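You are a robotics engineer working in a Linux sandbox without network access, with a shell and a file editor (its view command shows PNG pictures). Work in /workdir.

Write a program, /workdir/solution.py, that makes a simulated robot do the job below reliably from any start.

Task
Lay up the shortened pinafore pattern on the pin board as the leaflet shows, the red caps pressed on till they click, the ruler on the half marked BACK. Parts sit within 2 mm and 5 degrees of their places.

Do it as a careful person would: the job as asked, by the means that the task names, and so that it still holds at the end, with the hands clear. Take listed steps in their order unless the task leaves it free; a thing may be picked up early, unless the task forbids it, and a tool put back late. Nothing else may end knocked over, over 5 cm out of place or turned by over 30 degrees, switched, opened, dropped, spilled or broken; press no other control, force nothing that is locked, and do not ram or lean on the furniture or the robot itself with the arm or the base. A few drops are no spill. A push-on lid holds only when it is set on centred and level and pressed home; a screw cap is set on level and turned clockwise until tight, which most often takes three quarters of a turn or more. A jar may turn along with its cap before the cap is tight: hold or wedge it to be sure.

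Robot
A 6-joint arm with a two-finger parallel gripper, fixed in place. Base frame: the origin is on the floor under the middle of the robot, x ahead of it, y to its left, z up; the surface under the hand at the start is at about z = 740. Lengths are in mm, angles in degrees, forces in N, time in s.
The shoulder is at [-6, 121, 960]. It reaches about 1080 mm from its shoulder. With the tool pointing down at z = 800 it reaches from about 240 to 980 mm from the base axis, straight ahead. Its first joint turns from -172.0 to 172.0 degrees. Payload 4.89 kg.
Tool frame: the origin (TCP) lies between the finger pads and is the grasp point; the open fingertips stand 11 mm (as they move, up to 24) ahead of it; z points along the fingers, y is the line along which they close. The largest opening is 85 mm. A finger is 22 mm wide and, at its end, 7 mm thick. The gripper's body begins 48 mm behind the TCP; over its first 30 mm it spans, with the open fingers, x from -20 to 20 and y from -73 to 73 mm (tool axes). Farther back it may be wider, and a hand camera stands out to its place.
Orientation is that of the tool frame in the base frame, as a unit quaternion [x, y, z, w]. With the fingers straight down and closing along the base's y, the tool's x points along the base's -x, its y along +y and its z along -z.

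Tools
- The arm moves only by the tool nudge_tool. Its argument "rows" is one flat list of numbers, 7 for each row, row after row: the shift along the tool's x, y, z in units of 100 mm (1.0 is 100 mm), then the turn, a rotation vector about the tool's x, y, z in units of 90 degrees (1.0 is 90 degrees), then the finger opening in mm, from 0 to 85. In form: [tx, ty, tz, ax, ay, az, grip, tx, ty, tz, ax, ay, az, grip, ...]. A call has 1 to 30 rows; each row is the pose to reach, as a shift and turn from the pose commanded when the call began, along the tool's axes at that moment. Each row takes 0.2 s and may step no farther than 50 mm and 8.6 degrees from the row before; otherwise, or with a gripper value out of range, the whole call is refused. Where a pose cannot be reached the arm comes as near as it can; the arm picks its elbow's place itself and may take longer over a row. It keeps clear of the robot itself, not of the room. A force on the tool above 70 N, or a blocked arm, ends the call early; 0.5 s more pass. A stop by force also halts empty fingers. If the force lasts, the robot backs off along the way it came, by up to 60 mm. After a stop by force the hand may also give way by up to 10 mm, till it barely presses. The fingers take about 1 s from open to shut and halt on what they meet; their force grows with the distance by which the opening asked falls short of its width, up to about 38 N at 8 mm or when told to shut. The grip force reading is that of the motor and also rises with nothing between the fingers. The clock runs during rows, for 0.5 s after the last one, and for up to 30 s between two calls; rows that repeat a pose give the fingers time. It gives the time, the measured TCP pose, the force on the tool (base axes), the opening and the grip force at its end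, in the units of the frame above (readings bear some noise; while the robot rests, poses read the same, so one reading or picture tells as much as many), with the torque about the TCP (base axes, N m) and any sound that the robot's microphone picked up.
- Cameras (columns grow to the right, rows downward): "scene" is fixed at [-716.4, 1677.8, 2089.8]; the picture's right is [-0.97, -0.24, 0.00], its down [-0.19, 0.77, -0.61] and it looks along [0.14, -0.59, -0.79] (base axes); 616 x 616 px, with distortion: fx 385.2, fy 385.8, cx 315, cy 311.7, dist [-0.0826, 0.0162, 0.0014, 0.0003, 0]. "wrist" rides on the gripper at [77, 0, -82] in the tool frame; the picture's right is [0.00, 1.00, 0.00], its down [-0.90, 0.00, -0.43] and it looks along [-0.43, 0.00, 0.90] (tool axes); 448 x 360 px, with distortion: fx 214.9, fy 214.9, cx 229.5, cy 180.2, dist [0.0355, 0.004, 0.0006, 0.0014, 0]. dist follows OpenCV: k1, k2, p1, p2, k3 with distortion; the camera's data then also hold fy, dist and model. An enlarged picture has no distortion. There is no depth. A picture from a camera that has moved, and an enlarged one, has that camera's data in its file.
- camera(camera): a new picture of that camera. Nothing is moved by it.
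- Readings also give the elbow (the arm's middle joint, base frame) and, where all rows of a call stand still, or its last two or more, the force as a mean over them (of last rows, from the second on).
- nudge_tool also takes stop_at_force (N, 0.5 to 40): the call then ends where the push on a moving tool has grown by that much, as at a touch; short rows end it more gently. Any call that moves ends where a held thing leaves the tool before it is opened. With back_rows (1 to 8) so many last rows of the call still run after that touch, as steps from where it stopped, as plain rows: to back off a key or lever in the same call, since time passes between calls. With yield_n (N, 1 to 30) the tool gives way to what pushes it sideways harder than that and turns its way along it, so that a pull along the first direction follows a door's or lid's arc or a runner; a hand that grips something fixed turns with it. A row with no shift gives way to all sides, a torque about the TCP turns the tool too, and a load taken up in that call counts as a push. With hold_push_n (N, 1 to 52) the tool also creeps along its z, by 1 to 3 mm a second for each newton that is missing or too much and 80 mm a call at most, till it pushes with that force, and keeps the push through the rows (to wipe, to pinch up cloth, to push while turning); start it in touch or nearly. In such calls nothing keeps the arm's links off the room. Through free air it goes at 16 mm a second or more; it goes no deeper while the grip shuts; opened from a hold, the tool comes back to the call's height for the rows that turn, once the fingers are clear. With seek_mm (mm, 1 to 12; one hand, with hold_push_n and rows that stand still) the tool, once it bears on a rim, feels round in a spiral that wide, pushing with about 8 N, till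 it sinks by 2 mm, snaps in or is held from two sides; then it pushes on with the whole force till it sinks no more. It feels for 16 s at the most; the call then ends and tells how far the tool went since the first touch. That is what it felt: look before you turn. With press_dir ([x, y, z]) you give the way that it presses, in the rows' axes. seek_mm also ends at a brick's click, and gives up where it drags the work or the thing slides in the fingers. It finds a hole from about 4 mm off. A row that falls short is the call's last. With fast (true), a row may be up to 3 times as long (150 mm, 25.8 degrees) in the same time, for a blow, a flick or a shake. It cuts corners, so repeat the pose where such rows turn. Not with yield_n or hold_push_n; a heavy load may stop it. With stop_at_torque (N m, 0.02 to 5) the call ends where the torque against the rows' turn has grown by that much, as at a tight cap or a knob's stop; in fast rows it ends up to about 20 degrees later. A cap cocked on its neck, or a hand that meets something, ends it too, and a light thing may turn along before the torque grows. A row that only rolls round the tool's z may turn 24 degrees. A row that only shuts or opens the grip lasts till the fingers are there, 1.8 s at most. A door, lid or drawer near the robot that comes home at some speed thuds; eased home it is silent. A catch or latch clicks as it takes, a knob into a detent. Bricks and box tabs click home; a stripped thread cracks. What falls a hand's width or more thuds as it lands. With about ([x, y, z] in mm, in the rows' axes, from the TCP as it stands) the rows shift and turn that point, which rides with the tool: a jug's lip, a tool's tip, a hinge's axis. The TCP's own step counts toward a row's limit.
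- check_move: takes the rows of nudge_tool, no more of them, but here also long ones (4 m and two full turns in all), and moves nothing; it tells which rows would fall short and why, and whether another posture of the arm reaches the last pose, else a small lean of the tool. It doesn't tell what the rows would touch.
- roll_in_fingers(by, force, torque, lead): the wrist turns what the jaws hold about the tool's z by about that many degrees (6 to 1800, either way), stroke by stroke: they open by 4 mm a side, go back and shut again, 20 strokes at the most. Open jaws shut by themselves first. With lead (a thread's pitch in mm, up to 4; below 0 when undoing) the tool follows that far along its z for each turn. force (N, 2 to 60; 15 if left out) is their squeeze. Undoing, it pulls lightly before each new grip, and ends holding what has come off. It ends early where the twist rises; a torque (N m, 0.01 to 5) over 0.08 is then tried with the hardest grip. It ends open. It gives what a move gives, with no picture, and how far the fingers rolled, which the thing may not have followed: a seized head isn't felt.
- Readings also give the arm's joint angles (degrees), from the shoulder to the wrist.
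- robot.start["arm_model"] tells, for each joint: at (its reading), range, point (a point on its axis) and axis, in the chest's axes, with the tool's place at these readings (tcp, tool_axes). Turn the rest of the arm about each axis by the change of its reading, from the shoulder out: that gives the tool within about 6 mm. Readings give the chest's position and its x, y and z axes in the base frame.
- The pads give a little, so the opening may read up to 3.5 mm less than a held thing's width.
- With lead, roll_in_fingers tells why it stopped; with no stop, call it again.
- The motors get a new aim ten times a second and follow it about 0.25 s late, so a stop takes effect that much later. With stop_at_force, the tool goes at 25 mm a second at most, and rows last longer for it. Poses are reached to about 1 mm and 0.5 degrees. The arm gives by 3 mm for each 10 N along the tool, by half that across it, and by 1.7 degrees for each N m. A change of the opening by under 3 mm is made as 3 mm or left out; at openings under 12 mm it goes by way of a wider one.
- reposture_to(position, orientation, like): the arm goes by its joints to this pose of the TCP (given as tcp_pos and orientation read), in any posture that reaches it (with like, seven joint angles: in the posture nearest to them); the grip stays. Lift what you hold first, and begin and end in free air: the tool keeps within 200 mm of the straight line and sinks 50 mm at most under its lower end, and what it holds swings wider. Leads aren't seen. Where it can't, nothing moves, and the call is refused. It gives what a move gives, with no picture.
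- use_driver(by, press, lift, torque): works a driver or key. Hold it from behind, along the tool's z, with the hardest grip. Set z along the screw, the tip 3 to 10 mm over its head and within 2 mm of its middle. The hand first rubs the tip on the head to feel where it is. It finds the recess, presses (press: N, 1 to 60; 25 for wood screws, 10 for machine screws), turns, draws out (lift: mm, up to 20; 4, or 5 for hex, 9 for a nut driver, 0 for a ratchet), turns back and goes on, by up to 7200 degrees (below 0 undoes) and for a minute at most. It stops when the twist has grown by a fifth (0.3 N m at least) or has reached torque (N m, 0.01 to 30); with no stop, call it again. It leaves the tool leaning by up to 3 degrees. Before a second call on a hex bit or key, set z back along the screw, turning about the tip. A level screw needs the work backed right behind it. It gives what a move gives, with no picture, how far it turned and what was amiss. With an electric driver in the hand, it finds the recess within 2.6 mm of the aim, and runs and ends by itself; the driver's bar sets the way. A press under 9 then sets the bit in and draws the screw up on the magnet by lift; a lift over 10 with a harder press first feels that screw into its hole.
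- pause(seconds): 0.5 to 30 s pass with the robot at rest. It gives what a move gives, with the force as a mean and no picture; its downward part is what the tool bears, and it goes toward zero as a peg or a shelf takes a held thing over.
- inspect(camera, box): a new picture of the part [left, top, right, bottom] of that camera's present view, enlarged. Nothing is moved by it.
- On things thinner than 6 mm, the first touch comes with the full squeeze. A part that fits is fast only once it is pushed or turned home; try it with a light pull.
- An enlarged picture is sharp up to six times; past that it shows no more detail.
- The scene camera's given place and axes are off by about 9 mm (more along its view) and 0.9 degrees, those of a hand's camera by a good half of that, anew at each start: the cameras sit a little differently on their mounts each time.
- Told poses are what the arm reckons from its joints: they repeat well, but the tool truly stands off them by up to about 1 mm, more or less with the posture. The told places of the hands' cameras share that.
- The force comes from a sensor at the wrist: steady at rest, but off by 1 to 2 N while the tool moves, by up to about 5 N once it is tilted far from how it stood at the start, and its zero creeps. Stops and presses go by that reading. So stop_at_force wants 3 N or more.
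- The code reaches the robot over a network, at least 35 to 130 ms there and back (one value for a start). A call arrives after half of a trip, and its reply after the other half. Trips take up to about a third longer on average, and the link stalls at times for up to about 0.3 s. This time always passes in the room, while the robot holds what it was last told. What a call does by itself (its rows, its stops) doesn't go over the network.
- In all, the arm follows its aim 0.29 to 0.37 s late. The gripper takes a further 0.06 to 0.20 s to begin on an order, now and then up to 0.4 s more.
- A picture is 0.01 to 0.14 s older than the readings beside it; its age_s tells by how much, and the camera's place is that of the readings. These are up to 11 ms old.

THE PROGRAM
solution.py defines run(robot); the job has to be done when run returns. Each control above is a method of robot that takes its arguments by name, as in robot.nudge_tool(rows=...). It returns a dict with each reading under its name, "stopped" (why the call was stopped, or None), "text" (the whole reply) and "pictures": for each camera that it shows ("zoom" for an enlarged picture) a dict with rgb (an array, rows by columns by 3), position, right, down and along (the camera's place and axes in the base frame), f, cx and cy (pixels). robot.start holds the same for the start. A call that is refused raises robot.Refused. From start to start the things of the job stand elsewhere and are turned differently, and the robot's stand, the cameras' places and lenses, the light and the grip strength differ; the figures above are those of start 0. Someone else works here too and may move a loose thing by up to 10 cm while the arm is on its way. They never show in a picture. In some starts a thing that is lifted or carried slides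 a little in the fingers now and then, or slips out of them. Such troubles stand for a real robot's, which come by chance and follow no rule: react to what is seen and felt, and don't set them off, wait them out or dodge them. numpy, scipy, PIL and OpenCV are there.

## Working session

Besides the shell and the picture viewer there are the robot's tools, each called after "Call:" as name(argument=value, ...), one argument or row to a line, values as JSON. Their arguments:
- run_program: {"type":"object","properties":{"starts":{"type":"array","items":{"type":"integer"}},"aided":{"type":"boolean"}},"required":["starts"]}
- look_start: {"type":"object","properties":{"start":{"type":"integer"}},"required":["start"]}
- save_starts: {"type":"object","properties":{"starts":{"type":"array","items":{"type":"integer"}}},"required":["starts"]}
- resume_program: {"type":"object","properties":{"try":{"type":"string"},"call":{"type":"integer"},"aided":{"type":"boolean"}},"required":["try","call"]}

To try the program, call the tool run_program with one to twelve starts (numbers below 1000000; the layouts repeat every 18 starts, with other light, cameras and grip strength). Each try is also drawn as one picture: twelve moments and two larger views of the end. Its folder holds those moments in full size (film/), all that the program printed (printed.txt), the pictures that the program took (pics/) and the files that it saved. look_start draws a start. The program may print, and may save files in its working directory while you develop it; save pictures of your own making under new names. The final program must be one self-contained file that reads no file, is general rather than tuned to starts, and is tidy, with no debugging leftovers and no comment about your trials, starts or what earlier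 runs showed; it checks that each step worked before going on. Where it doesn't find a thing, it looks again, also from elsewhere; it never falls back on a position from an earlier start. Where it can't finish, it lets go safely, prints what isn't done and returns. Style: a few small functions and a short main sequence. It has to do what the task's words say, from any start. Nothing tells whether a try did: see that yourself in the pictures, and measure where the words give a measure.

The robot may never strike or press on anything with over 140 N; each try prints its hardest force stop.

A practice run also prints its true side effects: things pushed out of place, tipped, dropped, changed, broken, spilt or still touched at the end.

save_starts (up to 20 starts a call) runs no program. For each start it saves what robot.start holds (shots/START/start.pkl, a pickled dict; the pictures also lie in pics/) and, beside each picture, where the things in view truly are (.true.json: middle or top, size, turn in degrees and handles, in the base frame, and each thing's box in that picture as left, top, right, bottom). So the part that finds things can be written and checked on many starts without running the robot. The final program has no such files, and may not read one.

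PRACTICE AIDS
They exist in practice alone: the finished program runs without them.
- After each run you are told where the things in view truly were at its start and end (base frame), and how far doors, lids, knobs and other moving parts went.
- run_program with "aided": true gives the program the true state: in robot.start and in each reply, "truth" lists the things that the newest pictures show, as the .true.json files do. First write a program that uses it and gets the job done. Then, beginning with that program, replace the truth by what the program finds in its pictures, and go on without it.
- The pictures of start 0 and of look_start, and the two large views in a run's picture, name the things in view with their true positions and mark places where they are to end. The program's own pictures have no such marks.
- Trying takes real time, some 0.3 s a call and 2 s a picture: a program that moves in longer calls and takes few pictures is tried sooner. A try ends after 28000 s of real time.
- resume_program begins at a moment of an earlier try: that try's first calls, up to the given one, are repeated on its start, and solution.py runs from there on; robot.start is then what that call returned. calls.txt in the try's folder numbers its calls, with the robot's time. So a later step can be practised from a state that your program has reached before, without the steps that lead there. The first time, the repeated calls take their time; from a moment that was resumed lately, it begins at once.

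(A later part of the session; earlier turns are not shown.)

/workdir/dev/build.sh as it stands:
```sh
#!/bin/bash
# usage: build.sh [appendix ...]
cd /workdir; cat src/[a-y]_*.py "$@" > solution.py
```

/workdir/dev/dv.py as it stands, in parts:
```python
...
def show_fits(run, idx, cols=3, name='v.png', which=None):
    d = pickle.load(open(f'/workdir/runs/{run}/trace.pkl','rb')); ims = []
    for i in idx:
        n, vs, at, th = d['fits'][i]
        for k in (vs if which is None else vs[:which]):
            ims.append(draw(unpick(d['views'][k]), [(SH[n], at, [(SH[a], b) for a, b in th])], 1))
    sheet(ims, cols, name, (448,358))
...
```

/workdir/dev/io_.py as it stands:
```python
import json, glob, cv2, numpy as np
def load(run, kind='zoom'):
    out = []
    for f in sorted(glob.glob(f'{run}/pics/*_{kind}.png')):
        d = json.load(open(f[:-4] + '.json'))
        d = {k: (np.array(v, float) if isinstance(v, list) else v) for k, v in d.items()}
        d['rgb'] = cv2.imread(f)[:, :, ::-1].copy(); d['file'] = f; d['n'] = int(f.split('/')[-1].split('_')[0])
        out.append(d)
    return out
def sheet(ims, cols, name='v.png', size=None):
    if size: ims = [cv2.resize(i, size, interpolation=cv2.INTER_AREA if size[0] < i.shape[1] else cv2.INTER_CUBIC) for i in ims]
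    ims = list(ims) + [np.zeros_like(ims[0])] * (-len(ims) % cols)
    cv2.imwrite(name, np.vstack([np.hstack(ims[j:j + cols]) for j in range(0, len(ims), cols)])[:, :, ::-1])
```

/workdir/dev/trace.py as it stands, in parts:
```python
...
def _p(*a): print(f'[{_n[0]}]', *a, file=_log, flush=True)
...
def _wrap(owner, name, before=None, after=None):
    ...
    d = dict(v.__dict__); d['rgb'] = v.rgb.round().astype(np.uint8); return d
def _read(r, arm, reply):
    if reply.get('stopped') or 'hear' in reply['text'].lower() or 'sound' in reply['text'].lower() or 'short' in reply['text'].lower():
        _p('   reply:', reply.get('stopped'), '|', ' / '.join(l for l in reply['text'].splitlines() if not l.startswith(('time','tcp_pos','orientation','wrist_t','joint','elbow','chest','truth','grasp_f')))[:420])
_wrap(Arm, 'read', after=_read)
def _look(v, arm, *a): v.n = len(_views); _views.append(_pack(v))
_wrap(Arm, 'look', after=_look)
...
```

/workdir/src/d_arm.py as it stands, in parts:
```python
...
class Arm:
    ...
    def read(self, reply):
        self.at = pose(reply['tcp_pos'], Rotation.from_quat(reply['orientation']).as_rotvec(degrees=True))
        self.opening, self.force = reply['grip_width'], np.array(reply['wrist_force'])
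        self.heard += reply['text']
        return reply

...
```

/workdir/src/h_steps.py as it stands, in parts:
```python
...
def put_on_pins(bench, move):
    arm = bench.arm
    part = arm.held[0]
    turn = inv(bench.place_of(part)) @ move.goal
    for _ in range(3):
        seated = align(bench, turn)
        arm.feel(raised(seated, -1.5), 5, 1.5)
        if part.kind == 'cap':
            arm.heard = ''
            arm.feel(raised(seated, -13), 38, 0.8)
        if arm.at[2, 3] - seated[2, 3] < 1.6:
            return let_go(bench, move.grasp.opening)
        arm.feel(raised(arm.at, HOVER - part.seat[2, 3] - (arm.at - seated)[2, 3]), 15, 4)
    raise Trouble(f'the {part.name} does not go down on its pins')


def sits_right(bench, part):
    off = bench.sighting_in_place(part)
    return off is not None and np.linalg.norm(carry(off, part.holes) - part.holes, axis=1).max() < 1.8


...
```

```bash
cd /workdir && cut -c1-330 runs/015_start6/trace.txt | head -50; python3 -c "
exec(open('dev/dv.py').read()); show_fits('015_start6', [0,1,2,3,4])"
```

```text
[27] board [645.64 260.28 750.02   0.01   0.2  -90.71] mount [-0.8   4.77 -2.51  0.49 -0.3   0.49]
[72] survey [('back bodice', [708.0, 41.0]), ('back side strip', [704.0, -49.0]), ('front skirt', [546.0, 497.0]), ('front bodice', [708.0, 477.0]), ('bar', [432.0, -211.0]), ('back skirt', [444.0, -77.0]), ('bar', [398.0, 563.0]), ('front side strip', [752.0, 625.0]), ('seam ruler', [706.0, -109.0]), ('cap', [296.0, 600.0]), ('
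[72] == front bodice
[78]    fit#0 front bodice views [24, 25] share 0.82 at [706.34 478.43 751.48] tilt 0.4 vs start [-0.52 -0.59 -1.32 -0.    0.38  0.69]
[78]   pick front bodice at [706.3 478.4 751.5] tilt 0 lean 0 w 15/27 tooltilt 0 j6 12 st 695 -> [689. 287. 762.]
[86]    feel 5: short 0.4 d [ 0.35  0.07 -0.07] F [0.4 0.1 0.2]
[87]    grip 7 -> 14.7 F [0.3 0.  0.7]
[88]    feel 15: short 0.3 d [-0.2 -0.1 -0.2] F [ 0.3 -0.1 -0.4]
[95]    fit#1 front bodice views [27] share 1.00 at [690.03 287.91 806.58] tilt 0.8 vs start [-0.99  0.88 -0.69 -0.2  -0.42  0.55]
[96]    board#2 True share 0.92 [645.85 260.75 750.51 -90.68]
[101]    fit#3 front bodice views [29] share 1.00 at [689.39 287.32 808.16] tilt 0.7 vs start [ 0.14  0.1   0.16 -0.1   0.07  0.  ]
[102]    board#4 True share 0.87 [646.01 260.57 750.8  -90.69]
[107]    reply: stopped in row 2: the force on the tool changed by as much as was asked; the commanded pose now lies on the row's line, as far along as the tool got | wrist_force: [0.3, -0.5, 0.5] / grip_width: 14.7 / stopped in row 2: the force on the tool changed by as much as was asked; the commanded pose now lies on the row'
[107]    feel 5: short 3.6 d [-0.22 -0.38  3.59] F [ 0.3 -0.5  0.5]
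[108]    feel 15: short 0.2 d [ 0.2   0.1  -0.01] F [ 0.1 -0.2 -0.7]
[111]    fit#5 front bodice views [31] share 1.00 at [688.95 286.68 807.88] tilt 0.2 vs start [ 0.07 -0.2   0.12 -0.04 -0.27 -0.14]
[112]    board#6 True share 0.92 [645.97 260.64 750.87 -90.71]
[114]    reply: stopped in row 2: the force on the tool changed by as much as was asked; the commanded pose now lies on the row's line, as far along as the tool got | wrist_force: [0.5, -0.3, 1.0] / grip_width: 14.7 / stopped in row 2: the force on the tool changed by as much as was asked; the commanded pose now lies on the row'
[114]    feel 5: short 4.0 d [-0.17  0.04  3.95] F [ 0.5 -0.3  1. ]
[115]    feel 15: short 0.4 d [ 0.1  -0.1  -0.35] F [ 0.1 -0.1 -0.5]
[121]    fit#7 front bodice views [33] share 1.00 at [689.09 287.09 807.95] tilt 0.3 vs start [ 0.14  0.16 -0.14 -0.12 -0.32 -0.02]
[122]    board#8 True share 0.89 [645.92 260.49 750.73 -90.71]
[124]    reply: stopped in row 2: the force on the tool changed by as much as was asked; the commanded pose now lies on the row's line, as far along as the tool got | wrist_force: [0.3, -0.4, 0.6] / grip_width: 14.7 / stopped in row 2: the force on the tool changed by as much as was asked; the commanded pose now lies on the row'
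[124]    feel 5: short 3.9 d [0.5  0.22 3.86] F [ 0.3 -0.4  0.6]
[125]    feel 15: short 0.5 d [-0.1  -0.5  -0.14] F [-0.3  0.  -0.6]
[125] TROUBLE in put_on_pins the front bodice does not go down on its pins
[128]    reply: stopped in row 14: the force on the tool changed by as much as was asked; the commanded pose now lies on the row's line, as far along as the tool got | wrist_force: [-0.2, -0.3, 0.3] / grip_width: 14.7 / stopped in row 14: the force on the tool changed by as much as was asked; the commanded pose now lies on the r
[128]    feel 4: short 2.9 d [0.38 0.08 2.84] F [-0.2 -0.3  0.3]
[129]    grip 24.7 -> 24.4 F [ 0.4 -0.5  0.1]
[138]    fit#9 front bodice views [35, 36] share 0.80 at [375.22 320.6  742.04] tilt 1.8 vs start [-0.46 -0.73  0.18  1.54  0.85  1.48]
[138]   pick front bodice at [375.2 320.6 742. ] tilt 2 lean 0 w 15/27 tooltilt 2 j6 18 st 325 -> [689. 287. 763.]
[146]    feel 5: short 0.7 d [-0.59 -0.17 -0.22] F [-0.2 -0.4  0.7]
[147]    grip 7 -> 14.7 F [-0.4 -0.2  0.6]
[148]    feel 15: short 0.8 d [ 0.7 -0.3 -0.2] F [-0.5  0.3 -0.5]
[155]    fit#10 front bodice views [38] share 1.00 at [689.37 287.97 808.3 ] tilt 1.9 vs start [-0.72  0.29 -0.11 -1.62 -0.9   0.33]
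[156]    board#11 True share 0.93 [645.9  260.89 750.61 -90.73]
[161]    fit#12 front bodice views [40] share 0.99 at [688.83 286.7  807.3 ] tilt 0.4 vs start [ 0.06 -0.32 -0.15  0.01 -0.1   0.08]
[162]    board#13 True share 0.83 [645.82 260.74 750.7  -90.71]
[167]    reply: stopped in row 2: the force on the tool changed by as much as was asked; the commanded pose now lies on the row's line, as far along as the tool got | wrist_force: [-0.1, -0.5, -0.1] / grip_width: 14.5 / stopped in row 2: the force on the tool changed by as much as was asked; the commanded pose now lies on the ro
[167]    feel 5: short 3.2 d [0.1  0.03 3.24] F [-0.1 -0.5 -0.1]
[168]    feel 15: short 0.6 d [ 0.1  -0.6   0.14] F [-0.5 -0.4 -0.9]
[174]    fit#14 front bodice views [42] share 1.00 at [689.44 286.44 808.04] tilt 0.3 vs start [-0.05  0.38  0.12 -0.09 -0.06  0.2 ]
[175]    board#15 True share 0.86 [645.85 260.66 750.86 -90.71]
[180]    reply: stopped in row 1: the force on the tool changed by as much as was asked; the commanded pose now lies on the row's line, as far along as the tool got | wrist_force: [-0.2, -0.2, 0.2] / grip_width: 14.5 / stopped in row 1: the force on the tool changed by as much as was asked; the commanded pose now lies on the row
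[180]    feel 5: short 3.4 d [-0.19  0.08  3.41] F [-0.2 -0.2  0.2]
[181]    feel 15: short 0.5 d [-0.1   0.2  -0.39] F [-0.4 -0.1 -0.6]
[185]    fit#16 front bodice views [44] share 0.99 at [688.48 287.22 808.13] tilt 0.4 vs start [ 0.03 -0.13  0.19  0.35 -0.36 -0.14]
[186]    board#17 True share 0.86 [645.83 260.77 751.   -90.7 ]
[191]    reply: stopped in row 2: the force on the tool changed by as much as was asked; the commanded pose now lies on the row's line, as far along as the tool got | wrist_force: [-0.3, -0.3, 0.9] / grip_width: 14.7 / stopped in row 2: the force on the tool changed by as much as was asked; the commanded pose now lies on the row
[191]    feel 5: short 3.7 d [ 0.22 -0.27  3.65] F [-0.3 -0.3  0.9]
```

View /workdir/v.png

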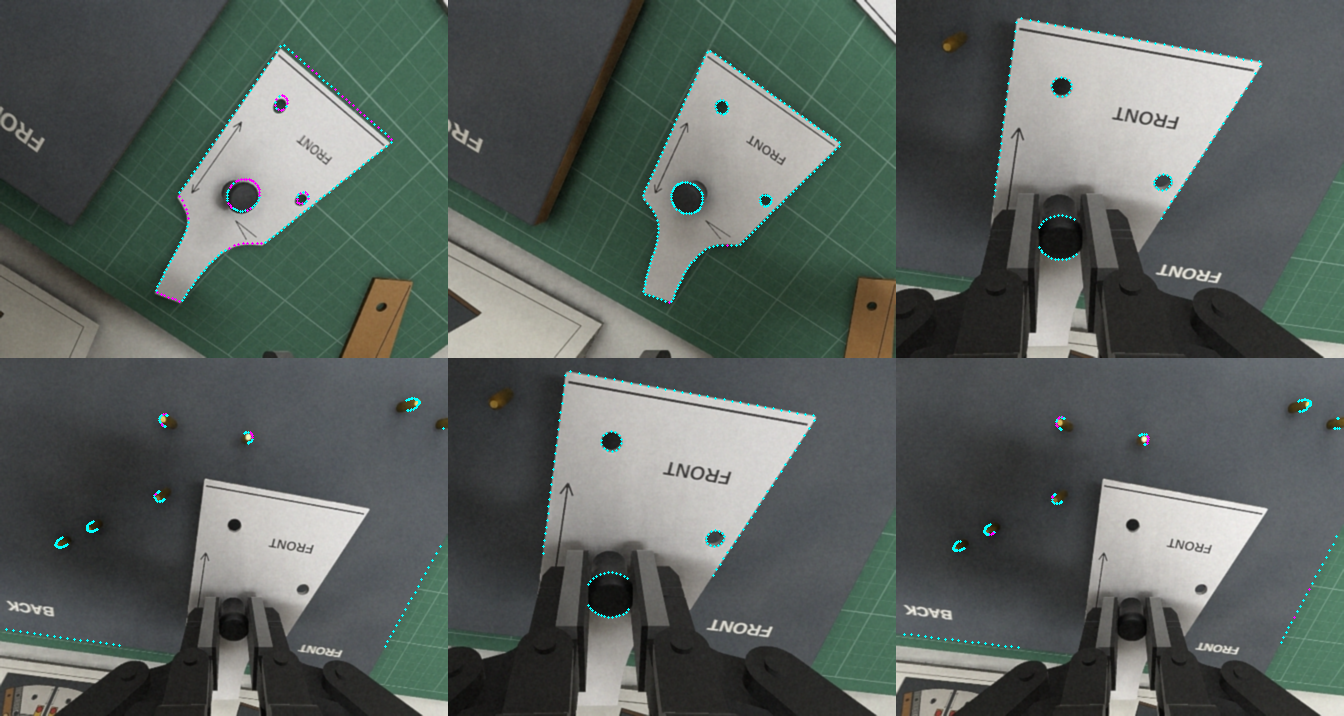

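```bash
cd /workdir && sed -i 's/if arm.at\[2, 3\] - seated\[2, 3\] < 1.6:/if arm.at[2, 3] - seated[2, 3] < 3.2:/; s/part.holes, axis=1).max() < 1.8/part.holes, axis=1).max() < 3.5/' src/h_steps.py && python3 - <<'EOF'
s = open('dev/trace.py').read()
a = s.index('def _read'); b = s.index("_wrap(Arm, 'read'")
s = s[:a] + '''def _read(r, arm, reply):
    extra = [l for l in reply['text'].splitlines() if not l.startswith(('time','tcp_pos','orientation','wrist_','joint','elbow','chest','truth','grasp_f','grip_w','mean','stopped in row'))]
    st = reply.get('stopped')
    if st and 'as much as was asked' not in st or extra: _p('   reply:', (st or '')[:90], '|', ' / '.join(extra)[:300])
''' + s[b:]
open('dev/trace.py','w').write(s)
EOF
dev/build.sh dev/trace.py
```

```text
(no output)
```

Call:
run_program(
  starts=[6],
  aided=true,
)

```text
start 6: the program ran to its end; ended at 593 s after 466 calls; force stops 0; side effects: none; picture: runs/016_start6/film.png
truly, at the start (base frame, mm): pin board middle [645.0, 260.0, 767.0], turned -90.0 degrees; back bodice template middle [711.0, 28.0, 760.0], turned -94.0 degrees; back skirt template middle [434.0, -69.0, 756.0], turned 103.0 degrees; back side strip middle [703.0, -46.0, 760.0], turned -112.0 degrees; joining bar middle [434.0, -212.0, 744.0], turned 27.0 degrees; front bodice template middle [711.0, 492.0, 760.0], turned -86.0 degrees; front skirt template middle [553.0, 507.0, 760.0], turned -93.0 degrees; front side strip middle [752.0, 629.0, 760.0], turned 143.0 degrees; joining bar middle [397.0, 565.0, 744.0], turned 169.0 degrees; seam ruler middle [705.0, -108.0, 760.0], turned -90.0 degrees; press cap middle [578.0, -219.0, 749.0], turned -37.0 degrees; press cap middle [556.0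, 33.0, 758.0], turned 156.0 degrees; pattern work board middle [635.0, 260.0, 744.0], turned -90.0 degrees
truly, at the end (base frame, mm): pin board middle [645.0, 260.0, 767.0], turned -90.0 degrees; back bodice template middle [694.0, 218.0, 774.0], turned -90.0 degrees; back skirt template middle [584.0, 199.0, 774.0], turned -90.0 degrees; back side strip middle [703.0, -45.0, 760.0], turned -112.0 degrees; front bodice template middle [693.0, 301.0, 774.0], turned -90.0 degrees; front skirt template middle [584.0, 320.0, 774.0], turned -89.0 degrees; front side strip middle [634.0, 362.0, 774.0], turned -90.0 degrees; joining bar middle [397.0, 565.0, 744.0], turned 169.0 degrees; seam ruler middle [705.0, -108.0, 760.0], turned -90.0 degrees; press cap middle [578.0, 674.0, 749.0], turned 138.0 degrees; pattern work board middle [635.0, 260.0, 744.0], turned -90.0 degrees; pattern leaflet middle [915.0, 260.0, 873.0], turned -90.0 degrees; brown carton left bottom flap middle [430.0, 370.0, 508.0], turned to 0.0 degrees (shut 90.0, open 0.0)
truly, parts that move: brown carton left bottom flap turns from 90 (shut) to 0 (open) degrees: 0 at the start, 0 to 0 on the way, 0 at the end; brown carton front bottom flap turns from 90 (shut) to 0 (open) degrees: 0 at the start, 0 to 0 on the way, 0 at the end; brown carton back bottom flap turns from 90 (shut) to 0 (open) degrees: 0 at the start, 0 to 0 on the way, 0 at the end
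Trying again: the back skirt does not go down on its pins.
Trying again: the front side strip does not sit right.
Trying again: the front side strip does not sit right.
Stopped: the front side strip could not be laid up. Not done: front side strip, back side strip, front joining bar, back joining bar, front bodice cap, front skirt cap, back bodice cap, back skirt cap, seam ruler
```

```bash
cd /workdir && cut -c1-200 runs/016_start6/trace.txt | grep -v -E "feel 15|grip" | sed -n '3,200p'
```

```text
[72] == front bodice
[78]    fit#0 front bodice views [24, 25] share 0.79 at [706.13 478.6  751.44] tilt 0.6 vs start [-0.68 -0.74 -1.25  0.05  0.56  0.63]
[78]   pick front bodice at [706.1 478.6 751.4] tilt 1 lean 0 w 15/27 tooltilt 1 j6 12 st 694 -> [689. 287. 762.]
[84]    feel 5: short 0.4 d [ 0.18  0.3  -0.13] F [ 0.4 -0.5  0.1]
[93]    fit#1 front bodice views [27] share 1.00 at [689.87 288.16 806.32] tilt 1.2 vs start [-1.37  0.69 -0.9  -0.2  -0.62  0.53]
[94]    board#2 True share 0.92 [645.61 260.99 750.26 -90.8 ]
[99]    fit#3 front bodice views [29] share 1.00 at [688.2  286.98 807.09] tilt 0.3 vs start [ 0.32  0.25 -0.16  0.05 -0.13 -0.06]
[100]    board#4 True share 0.90 [645.73 260.73 750.25 -90.8 ]
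[104]    feel 5: short 3.6 d [-0.52 -0.17  3.55] F [ 0.3 -0.1  0.3]
[113]    board#5 True share 0.59 [644.83 261.21 750.74 -90.92]
[113]    fit#6 front bodice views [31, 32] share 0.75 at [688.96 287.3  765.07] tilt 0.7 vs start [ 0.18  0.99  2.32  0.17 -0.82  0.1 ]
[113]   in place front bodice [ 0.18  0.99  2.32  0.17 -0.82  0.1 ]
[113] == back bodice
[119]    fit#7 back bodice views [33, 34] share 0.84 at [706.49  42.56 751.43] tilt 0.2 vs start [-0.32 -0.23 -1.86  0.06  0.24  0.18]
[119]   pick back bodice at [706.5  42.6 751.4] tilt 0 lean 0 w 15/27 tooltilt 0 j6 -7 st 537 -> [687. 234. 763.]
[127]    feel 5: short 0.4 d [0.35 0.06 0.17] F [-0.2 -0.1  0.5]
[133]    fit#8 back bodice views [36] share 0.99 at [687.3  235.14 806.68] tilt 0.7 vs start [-0.81  0.45 -0.76 -0.09 -0.92  0.19]
[134]    board#9 True share 0.93 [646.21 260.72 750.93 -90.8 ]
[139]    fit#10 back bodice views [38] share 0.99 at [687.82 233.15 808.14] tilt 0.6 vs start [ 0.06 -0.08 -0.16  0.05  0.22  0.05]
[140]    board#11 True share 0.86 [646.23 260.46 750.92 -90.78]
[145]    feel 5: short 3.2 d [ 0.24 -0.14  3.23] F [ 0.  -0.2  0.5]
[154]    board#12 True share 0.66 [646.52 261.4  750.57 -91.07]
[154]    fit#13 back bodice views [40, 41] share 0.79 at [688.14 233.03 765.35] tilt 0.4 vs start [ 0.55 -0.58  2.9   0.28  0.26 -0.07]
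[154]   in place back bodice [ 0.55 -0.58  2.9   0.28  0.26 -0.07]
[154] == front skirt
[160]    fit#14 front skirt views [42, 43] share 0.75 at [546.41 497.83 749.82] tilt 0.1 vs start [-0.53  0.99 -0.01  0.07 -0.09  1.19]
[160]   pick front skirt at [546.4 497.8 749.8] tilt 0 lean 0 w 15/27 tooltilt 0 j6 17 st 586 -> [580. 313. 763.]
[168]    feel 5: short 0.4 d [-0.28  0.32  0.09] F [-0.2 -0.1  0.3]
[177]    fit#15 front skirt views [45] share 1.00 at [578.4  314.9  808.17] tilt 2.4 vs start [-1.43 -1.51  0.85 -2.19 -0.33 -0.74]
[178]    board#16 True share 0.89 [645.49 259.45 750.36 -90.87]
[181]    fit#17 front skirt views [47] share 1.00 at [579.11 310.28 808.4 ] tilt 0.4 vs start [ 0.06  0.43  0.05 -0.08 -0.09 -0.01]
[182]    board#18 True share 0.96 [645.91 259.17 750.39 -90.81]
[186]    feel 5: short 21.1 d [-0.88  0.44 21.11] F [-0.2  0.1 -0.1]
[193]    fit#19 front skirt views [49] share 1.00 at [580.97 310.07 807.59] tilt 4.9 vs start [ 0.5   1.11  0.4   4.6  -1.92 -1.24]
[194]    board#20 True share 0.96 [645.57 259.46 750.34 -90.85]
[199]    fit#21 front skirt views [51] share 1.00 at [578.36 310.03 806.88] tilt 0.2 vs start [-0.17  0.48 -0.13 -0.18  0.1   0.05]
[200]    board#22 True share 0.90 [645.5  259.28 750.34 -90.79]
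[205]    feel 5: short 3.6 d [-0.02  0.37  3.54] F [-0.2  0.4  0.5]
[214]    board#23 True share 0.71 [644.52 259.74 750.67 -90.8 ]
[214]    fit#24 front skirt views [53, 54] share 0.70 at [578.38 310.51 764.81] tilt 0.6 vs start [ 0.12  0.54  1.95  0.53 -0.57  0.33]
[214]   in place front skirt [ 0.12  0.54  1.95  0.53 -0.57  0.33]
[214] == back skirt
[220]    fit#25 back skirt views [55, 56] share 0.77 at [444.68 -77.31 746.94] tilt 5.9 vs start [-1.04 -0.55 -1.96 -5.74  1.41 -2.51]
[220]   pick back skirt at [444.7 -77.3 746.9] tilt 6 lean 0 w 15/27 tooltilt 6 j6 20 st 245 -> [576. 211. 763.]
[228]    feel 5: short 0.7 d [-0.56  0.    0.42] F [ 0.  -0.4  0.2]
[235]    fit#26 back skirt views [58] share 0.99 at [576.24 211.8  808.35] tilt 0.1 vs start [-1.31 -0.27  0.72  0.28  0.08 -0.19]
[236]    board#27 True share 0.96 [646.7  259.78 750.7  -90.79]
[241]    fit#28 back skirt views [60] share 0.84 at [576.53 211.07 808.52] tilt 8.0 vs start [-0.55 -1.93  0.43 -6.21  4.03  0.75]
[242]    board#29 True share 0.92 [646.44 259.6  750.57 -90.8 ]
[246]    fit#30 back skirt views [62] share 0.86 at [578.72 210.46 808.02] tilt 0.5 vs start [-0.18  0.11  0.23 -0.51  0.12 -0.02]
[247]    board#31 True share 0.93 [646.41 260.07 750.29 -90.82]
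[251]    feel 5: short 20.5 d [-0.59 -0.49 20.46] F [-0.1 -0.5  0.5]
[258]    fit#32 back skirt views [64] share 0.78 at [578.79 213.3  807.97] tilt 5.7 vs start [-1.69  0.45  0.15  1.21  5.5   0.43]
[259]    board#33 True share 0.95 [646.37 259.93 750.2  -90.82]
[264]    fit#34 back skirt views [66] share 0.74 at [578.32 211.24 809.9 ] tilt 4.6 vs start [-0.48 -0.02  2.67 -0.96  4.48  0.32]
[265]    board#35 True share 0.94 [646.49 260.28 750.28 -90.8 ]
[270]    fit#36 back skirt views [68] share 0.75 at [578.45 211.02 806.68] tilt 0.6 vs start [ 0.26  0.05 -0.07  0.4   0.12  0.04]
[271]    board#37 True share 0.97 [646.49 260.25 750.33 -90.8 ]
[275]    feel 5: short 23.9 d [-0.22  0.07 23.89] F [-0.3 -1.1  0.6]
[281]    fit#38 back skirt views [70] share 0.80 at [579.2  213.62 801.64] tilt 6.1 vs start [-2.22  0.68 -5.73  6.29  0.79 -2.52]
[282]    board#39 True share 0.94 [646.37 260.48 750.25 -90.78]
[285]    fit#40 back skirt views [72] share 0.80 at [578.42 211.36 806.41] tilt 0.5 vs start [-0.02 -0.09 -0.49  0.23  0.18 -0.29]
[286]    board#41 True share 0.97 [646.52 260.2  750.2  -90.74]
[290]    feel 5: short 21.4 d [-0.01  0.11 21.37] F [-0.1 -0.3  0.1]
[291] TROUBLE in put_on_pins the back skirt does not go down on its pins
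[294]    feel 4: short 0.8 d [0.41 0.31 0.59] F [-0.2 -0.2  1.2]
[304]    fit#42 back skirt views [74, 75] share 0.77 at [376.91 319.76 739.83] tilt 4.2 vs start [-0.22 -0.38  0.41 -2.14 -3.64 -0.66]
[304]   pick back skirt at [376.9 319.8 739.8] tilt 4 lean 0 w 15/27 tooltilt 4 j6 53 st 355 -> [578. 211. 762.]
[312]    feel 5: short 0.6 d [-0.23  0.37 -0.44] F [ 0.3 -0.2  0. ]
[321]    fit#43 back skirt views [77] share 0.98 at [579.95 211.54 808.49] tilt 4.2 vs start [-1.26  1.35  2.05  0.33  4.03  0.9 ]
[322]    board#44 True share 0.82 [646.62 259.18 750.6  -90.68]
[327]    fit#45 back skirt views [79] share 0.97 at [578.13 210.32 807.89] tilt 0.4 vs start [-0.41 -0.49  0.   -0.34 -0.13 -0.21]
[328]    board#46 True share 0.92 [646.6  259.51 750.63 -90.61]
[332]    feel 5: short 3.4 d [-0.41 -0.08  3.4 ] F [ 0.4 -0.2  1. ]
[341]    board#47 True share 0.72 [646.16 259.77 750.67 -91.04]
[341]    fit#48 back skirt views [81, 82] share 0.74 at [579.03 210.97 764.38] tilt 0.1 vs start [-0.02  1.16  1.75 -0.04 -0.19 -0.14]
[341]   in place back skirt [-0.02  1.16  1.75 -0.04 -0.19 -0.14]
[341] == front side strip
[347]    fit#49 front side strip views [83, 84] share 0.83 at [751.13 626.56 751.01] tilt 0.4 vs start [-0.26  0.07  0.84 -0.19  0.39 -0.04]
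[347]   pick front side strip at [751.1 626.6 751. ] tilt 0 lean 10 w 15/27 tooltilt 10 j6 50 st 800 -> [638. 363. 763.]
[355]    feel 5: short 0.4 d [0.3  0.12 0.17] F [ 0.1 -0.2  0.6]
[364]    fit#50 front side strip views [86] share 0.85 at [636.36 364.67 807.98] tilt 4.7 vs start [-0.99 -1.78  0.1   2.16  4.06 -0.06]
[365]    board#51 True share 0.89 [644.19 260.09 750.51 -90.67]
[370]    fit#52 front side strip views [88] share 0.81 at [635.48 363.24 806.88] tilt 1.0 vs start [-0.13  0.01 -0.41  0.81 -0.7  -0.45]
[371]    board#53 True share 0.92 [644.32 260.09 750.45 -90.69]
[376]    fit#54 front side strip views [90] share 0.85 at [636.08 363.63 807.95] tilt 0.5 vs start [ 0.17  0.07  0.18 -0.15  0.13  0.11]
[377]    board#55 True share 0.91 [644.48 260.04 750.35 -90.72]
[381]    feel 5: short 5.1 d [-0.27 -0.2   5.05] F [-0.7  0.  -0.5]
[388]    fit#56 front side strip views [92] share 0.88 at [636.33 361.98 807.14] tilt 1.8 vs start [ 0.24  0.15  0.11  0.97 -1.46 -0.23]
[389]    board#57 True share 0.93 [644.05 260.09 750.43 -90.79]
[394]    fit#58 front side strip views [94] share 0.84 at [635.19 363.06 808.48] tilt 0.2 vs start [-0.    0.09  0.25 -0.1  -0.    0.05]
[395]    board#59 True share 0.97 [644.42 260.1  750.4  -90.67]
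[397]    feel 5: short 9.6 d [-0.37  1.01  9.55] F [-0.8  0.6 -0.3]
[404]    fit#60 front side strip views [96] share 0.78 at [635.79 361.9  807.14] tilt 6.5 vs start [ 1.79  1.13 -0.2   3.47 -5.38 -0.94]
[405]    board#61 True share 0.92 [644.27 260.01 750.38 -90.79]
[408]    fit#62 front side strip views [98] share 0.82 at [635.72 363.28 807.17] tilt 0.4 vs start [-0.23  0.17 -0.34 -0.21  0.32  0.01]
[409]    board#63 True share 0.91 [644.41 260.04 750.38 -90.73]
[413]    feel 5: short 4.7 d [-0.04 -0.17  4.66] F [-0.4  0.5 -0.2]
[422]    board#64 True share 0.75 [644.11 260.09 750.67 -91.03]
[422]    fit#65 front side strip views [100, 101] share 0.79 at [635.67 364.14 767.02] tilt 0.4 vs start [-0.91 -0.11  4.14 -0.34  0.05  0.36]
[422]   in place front side strip [-0.91 -0.11  4.14 -0.34  0.05  0.36]
[428]    fit#66 front side strip views [102, 103] share 0.79 at [635.77 364.12 766.48] tilt 0.5 vs start [ 0.29 -0.07  0.66 -0.3  -0.45 -0.66]
[428]   pick front side strip at [635.8 364.1 766.5] tilt 1 lean 0 w 15/27 tooltilt 1 j6 -46 st 576 -> [636. 363. 763.]
[435]    feel 5: short 0.7 d [0.37 0.14 0.63] F [ 0.1 -0.1 -0.2]
[444]    fit#67 front side strip views [105] share 0.89 at [634.68 364.35 805.62] tilt 0.4 vs start [-0.24 -0.95 -1.87  0.53 -0.37 -0.75]
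[445]    board#68 True share 0.93 [644.53 260.33 750.29 -90.8 ]
[450]    fit#69 front side strip views [107] share 0.90 at [635.75 363.82 807.49] tilt 1.7 vs start [ 0.15  0.15 -0.13  0.22  1.37  0.47]
[451]    board#70 True share 0.92 [644.42 260.32 750.21 -90.8 ]
[456]    feel 5: short 3.5 d [0.13 0.62 3.4 ] F [-0.1 -0.3 -0.1]
[465]    board#71 True share 0.76 [644.03 260.09 750.53 -91.23]
[465]    fit#72 front side strip views [109, 110] share 0.79 at [635.56 363.98 767.07] tilt 0.4 vs start [-0.71 -0.51  4.35 -0.39 -0.14  0.67]
[465]   in place front side strip [-0.71 -0.51  4.35 -0.39 -0.14  0.67]
[465] TROUBLE in lay_up the front side strip could not be laid up
```

```bash
cd /workdir && wc -l src/*.py && cat dev/build.sh && cat src/a_geom.py src/b_shapes.py
```

```text
   64 src/a_geom.py
  149 src/b_shapes.py
  120 src/c_vision.py
  133 src/d_arm.py
  153 src/e_search.py
  210 src/f_bench.py
   98 src/g_grasp.py
  148 src/h_steps.py
 1075 total
#!/bin/bash
# usage: build.sh [appendix ...]
cd /workdir; cat src/[a-y]_*.py "$@" > solution.py
"""Lays up the shortened pinafore pattern on the pin board.

The hand camera finds the parts by their shapes and is calibrated on the board.
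Each part is measured in the fingers against the pins before it is lowered, and
checked where it lies afterwards. Poses are 4 x 4 matrices; mm, degrees and N.
"""
import collections
import copy
import itertools

import cv2
import numpy as np
from scipy.spatial.transform import Rotation


class Trouble(Exception):
    """A step did not work out."""


# ---------------------------------------------------------------- poses

def pose(shift=(0, 0, 0), turn=(0, 0, 0)):
    """The pose with this origin and this rotation vector."""
    matrix = np.eye(4)
    matrix[:3, :3] = Rotation.from_rotvec(turn, degrees=True).as_matrix()
    matrix[:3, 3] = shift
    return matrix


def spin(x=0.0, y=0.0, z=0.0):
    return pose(turn=(x, y, z))


def turn_of(matrix):
    return Rotation.from_matrix(matrix[:3, :3]).as_rotvec(degrees=True)


def carry(matrix, points):
    return np.asarray(points, float) @ matrix[:3, :3].T + matrix[:3, 3]


def raised(matrix, height):
    return pose((0, 0, height)) @ matrix


def tilt_of(matrix):
    return np.degrees(np.arccos(np.clip(matrix[2, 2], -1, 1)))


def bearing(vector):
    return np.degrees(np.arctan2(vector[1], vector[0]))


def levelled(matrix):
    return pose(matrix[:3, 3], (0, 0, bearing(matrix[:3, 0])))


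def unit(vectors):
    return vectors / np.maximum(np.linalg.norm(vectors, axis=-1, keepdims=True), 1e-9)


inv = np.linalg.inv


# ---------------------------------------------------------------- the kit
# Sizes are in the board's frame: the origin is the middle of its face, x runs
# towards the half marked BACK and y towards the shoulder straps.

def ring(radius, count, z=0.0, centre=(0, 0)):
    angles = np.arange(count) * 2 * np.pi / count
    return np.c_[centre[0] + radius * np.cos(angles), centre[1] + radius * np.sin(angles), np.full(count, z)]


def turned(profile, centre=(0, 0)):
    """Points on a round body with this profile of (radius, height)."""
    return np.vstack([ring(radius, 36, z, centre) for radius, z in profile])


def box(length, width, centre=(0, 0), yaw=0.0):
    corners = np.array([[-1, -1, 0], [1, -1, 0], [1, 1, 0], [-1, 1, 0]]) * [length / 2, width / 2, 0]
    return carry(pose((*centre, 0), (0, 0, yaw)), corners)[:, :2]


def grid(middle, half_size, pitch):
    steps = np.arange(-half_size, half_size + 0.1, pitch)
    return np.stack(np.meshgrid(steps, steps), axis=2).reshape(-1, 2) + middle[:2]


def inside(outline, points):
    """Which of the 2D points lie within the outline."""
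    a, b = outline[:, None], np.roll(outline, -1, axis=0)[:, None]
    spans = (a[..., 1] > points[:, 1]) != (b[..., 1] > points[:, 1])
    share = (points[:, 1] - a[..., 1]) / np.where(spans, b[..., 1] - a[..., 1], 1)
    return np.sum(spans & (points[:, 0] < a[..., 0] + share * (b[..., 0] - a[..., 0])), axis=0) % 2 == 1


def along_outline(corners, pitch):
    """Evenly spaced points of a closed outline and its outward normals there."""
    corners = np.array(corners, float)
    if cv2.contourArea(corners.astype(np.float32), True) < 0:
        corners = corners[::-1]
    points, normals = [], []
    for a, b in zip(corners, np.roll(corners, -1, axis=0)):
        count = max(1, round(np.linalg.norm(b - a) / pitch))
        points += [a + (b - a) * (i + 0.5) / count for i in range(count)]
        normals += [unit(b - a)[::-1] * [1, -1]] * count
    return np.array(points), np.array(normals)


class Shape:
    """A thing as the camera sees it: a plate with holes, and round bodies on it.

    Its own frame is the board's as it lies in its place, moved to `seat`.
    """

    def __init__(self, name, kind, seat, outline=None, thick=0.0, holes=(), bodies=(), pitch=2.5):
        self.name, self.kind, self.thick, self.bodies = name, kind, thick, list(bodies)
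        self.seat, self.model = pose(seat), kind if kind in ('bar', 'cap') else name
        self.holes = np.array([(x - seat[0], y - seat[1], 0) for x, y in holes] or [(0, 0, 0)], float)
        self.rim = self.out = np.zeros((0, 3))
        self.outline = ring(CAP_RADIUS, 12)[:, :2]
        if outline is not None:
            self.outline = np.array(outline, float) - seat[:2]
            points, normals = along_outline(self.outline, pitch)
            self.rim = np.c_[points, np.full(len(points), thick)]
            self.out = np.c_[normals, np.zeros(len(points))]
        self.outer, self.radius = len(self.rim), np.linalg.norm(self.outline, axis=1).max()
        for hole in self.holes[:len(holes)]:
            self.rim = np.vstack([self.rim, ring(HOLE_RADIUS, 14, thick, hole)])
            self.out = np.vstack([self.out, -ring(1, 14)])
        self.clear = np.ones(len(self.rim), bool)

    def surface(self):
        """Points all over the top of the thing."""
        cells = grid((0, 0), self.radius, 4)
        cells = cells[inside(self.outline, cells)]
        return np.vstack([np.c_[cells, np.full(len(cells), self.thick)], self.rim, *(body for body, _ in self.bodies)])

    def alike(self, at):
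        """The poses that cannot be told from this one."""
        step = {'cap': 15, 'bar': 180, 'ruler': 180}.get(self.kind, 360)
        return [at @ spin(z=yaw) for yaw in range(0, 360, step)]

    def edges(self, eye):
        """Points of the edges that show from `eye`, and the way the edges run there."""
        wall_shows = np.sum((eye - self.rim) * self.out, axis=1) > 0
        foot = self.clear & wall_shows & (np.arange(len(self.rim)) < self.outer) & (self.thick > PLATE)
        runs = np.cross([0, 0, 1], self.out)
        points, ways = [self.rim[self.clear], self.rim[foot] * [1, 1, 0]], [runs[self.clear], runs[foot]]
        for body, lowest in self.bodies:
            hull = silhouette(body, eye)
            for a, b in zip(hull, np.roll(hull, -1, axis=0)):
                count = int(np.linalg.norm(b - a) / 1.5) + 1
                if max(a[2], b[2]) > lowest:
                    points.append(a + np.outer((np.arange(count) + 0.5) / count, b - a))
                    ways.append(np.tile(unit(b - a), (count, 1)))
        return np.vstack(points), np.vstack(ways)


def silhouette(body, eye):
    """The points of a convex body that make its outline as seen from `eye`."""
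    ahead = unit(body.mean(axis=0) - eye)
    across = np.linalg.svd(ahead[None])[2][1:]
    flat = (body - eye) @ across.T / ((body - eye) @ ahead)[:, None]
    return body[cv2.convexHull((flat * 1000).astype(np.float32), returnPoints=False)[:, 0]]


def mirrored(points, side):
    return [(side * x, y) for x, y in points]


HOLE_RADIUS, CAP_RADIUS, CAP_HEIGHT = 3.0, 8.0, 17.5
PLATE, BAR_THICK, BOARD_THICK, MAT_THICK, KNOB_TOP = 2.5, 8.0, 12.0, 9.0, 22.0
TALL_PINS, TALL = [(20, -0.4), (20, -36.4)], 24.5
INNER_PINS, INNER = [(60.3, 26.5), (97.7, -66.25)], 14.5
OUTER_PINS, OUTER = [(80.3, 41.0), (122.25, -62.85)], 12.5
PINS = [(side * x, y, top) for pins, top in ((TALL_PINS, TALL), (INNER_PINS, INNER), (OUTER_PINS, OUTER))
        for x, y in pins for side in (1, -1)]

ARMHOLE = [(4, -17.9), (78, -17.9), (60.1, 56.3), (51.2, 61.7), (47.5, 65.2), (44.8, 69.8), (43.3, 74.4),
           (42.1, 81), (41.7, 88), (41.8, 96), (43, 110.5), (26.1, 113.5), (23.4, 99.2)]
NECKLINE = {1: [(21.9, 91.7), (19.5, 85.2), (17.1, 81.2), (14.3, 77.9), (9.5, 74.8), (4, 72.6)],
            -1: [(20.6, 79.7), (18.8, 72.6), (16.8, 68.6), (13.1, 64.8), (8.9, 62.4), (4, 60.5)]}
SKIRT = [(4, -19), (90.6, -19), (118.2, -87.5), (104, -91.6), (90.5, -95), (75.4, -98.2), (60.6, -100.6),
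         (48, -102), (35.3, -103), (20, -103.4), (4, -103.4)]
STRIP = [(62.4, 53.3), (79.3, -17.4), (91.1, -17.4), (119.3, -87), (140.2, -78.5), (83.5, 61.8)]
KNOB = [(turned([(6, 16), (7.4, 17.8), (7.4, 20), (6.8, 21.3), (5.5, 22)]), 0)]
CAP = [(turned([(7.9, 0), (7.9, 8), (7.9, 16), (7.3, 17.1), (4, 17.5)]), -1)]
ON_ITS_SIDE, ON_ITS_HEAD = pose((-CAP_HEIGHT / 2, 0, CAP_RADIUS), (0, 90, 0)), pose((0, 0, CAP_HEIGHT), (0, 180, 0))

BOARD = Shape('pin board', 'board', (0, 0, -BOARD_THICK), box(320, 250, (0, -0.5)), BOARD_THICK, pitch=5, bodies=[
    (turned([(2.45, BOARD_THICK + top - 8), (2.45, BOARD_THICK + top - 3.5), (1.25, BOARD_THICK + top)], (x, y))[::2],
     BOARD_THICK + top - 7) for x, y, top in PINS])
BOARD.clear = (abs(BOARD.rim[:, 0]) > 70) | (BOARD.rim[:, 1] > 0)  # the title runs close along the rest


def the_parts():
    """The parts in the order of the leaflet's steps."""
    halves = (('front', -1), ('back', 1))
    parts = [Shape(f'{half} bodice', 'template', (side * 27, 42.7, 0), mirrored(ARMHOLE + NECKLINE[side], side),
                   PLATE, mirrored([TALL_PINS[0], INNER_PINS[0]], side), KNOB) for half, side in halves]
    parts += [Shape(f'{half} skirt', 'template', (side * 50, -67.4, 0), mirrored(SKIRT, side),
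                    PLATE, mirrored([TALL_PINS[1], INNER_PINS[1]], side), KNOB) for half, side in halves]
    parts += [Shape(f'{half} side strip', 'strip', (side * 103, -10.2, 0), mirrored(STRIP, side),
                    PLATE, mirrored(OUTER_PINS, side), KNOB) for half, side in halves]
    parts += [Shape(f'{half} joining bar', 'bar', (side * 20, -18.4, PLATE), box(18, 56, (side * 20, -18.4)),
                    BAR_THICK, mirrored(TALL_PINS, side), pitch=1.5) for half, side in halves]
    parts += [Shape(f'{half} {piece} cap', 'cap', (side * x, y, PLATE + BAR_THICK), bodies=CAP)
              for half, side in halves for piece, (x, y) in zip(('bodice', 'skirt'), TALL_PINS)]
    middle = np.mean(INNER_PINS, axis=0)
    return parts + [Shape('seam ruler', 'ruler', (*middle, PLATE), box(20, 150, middle, 22), PLATE, INNER_PINS, KNOB)]
```

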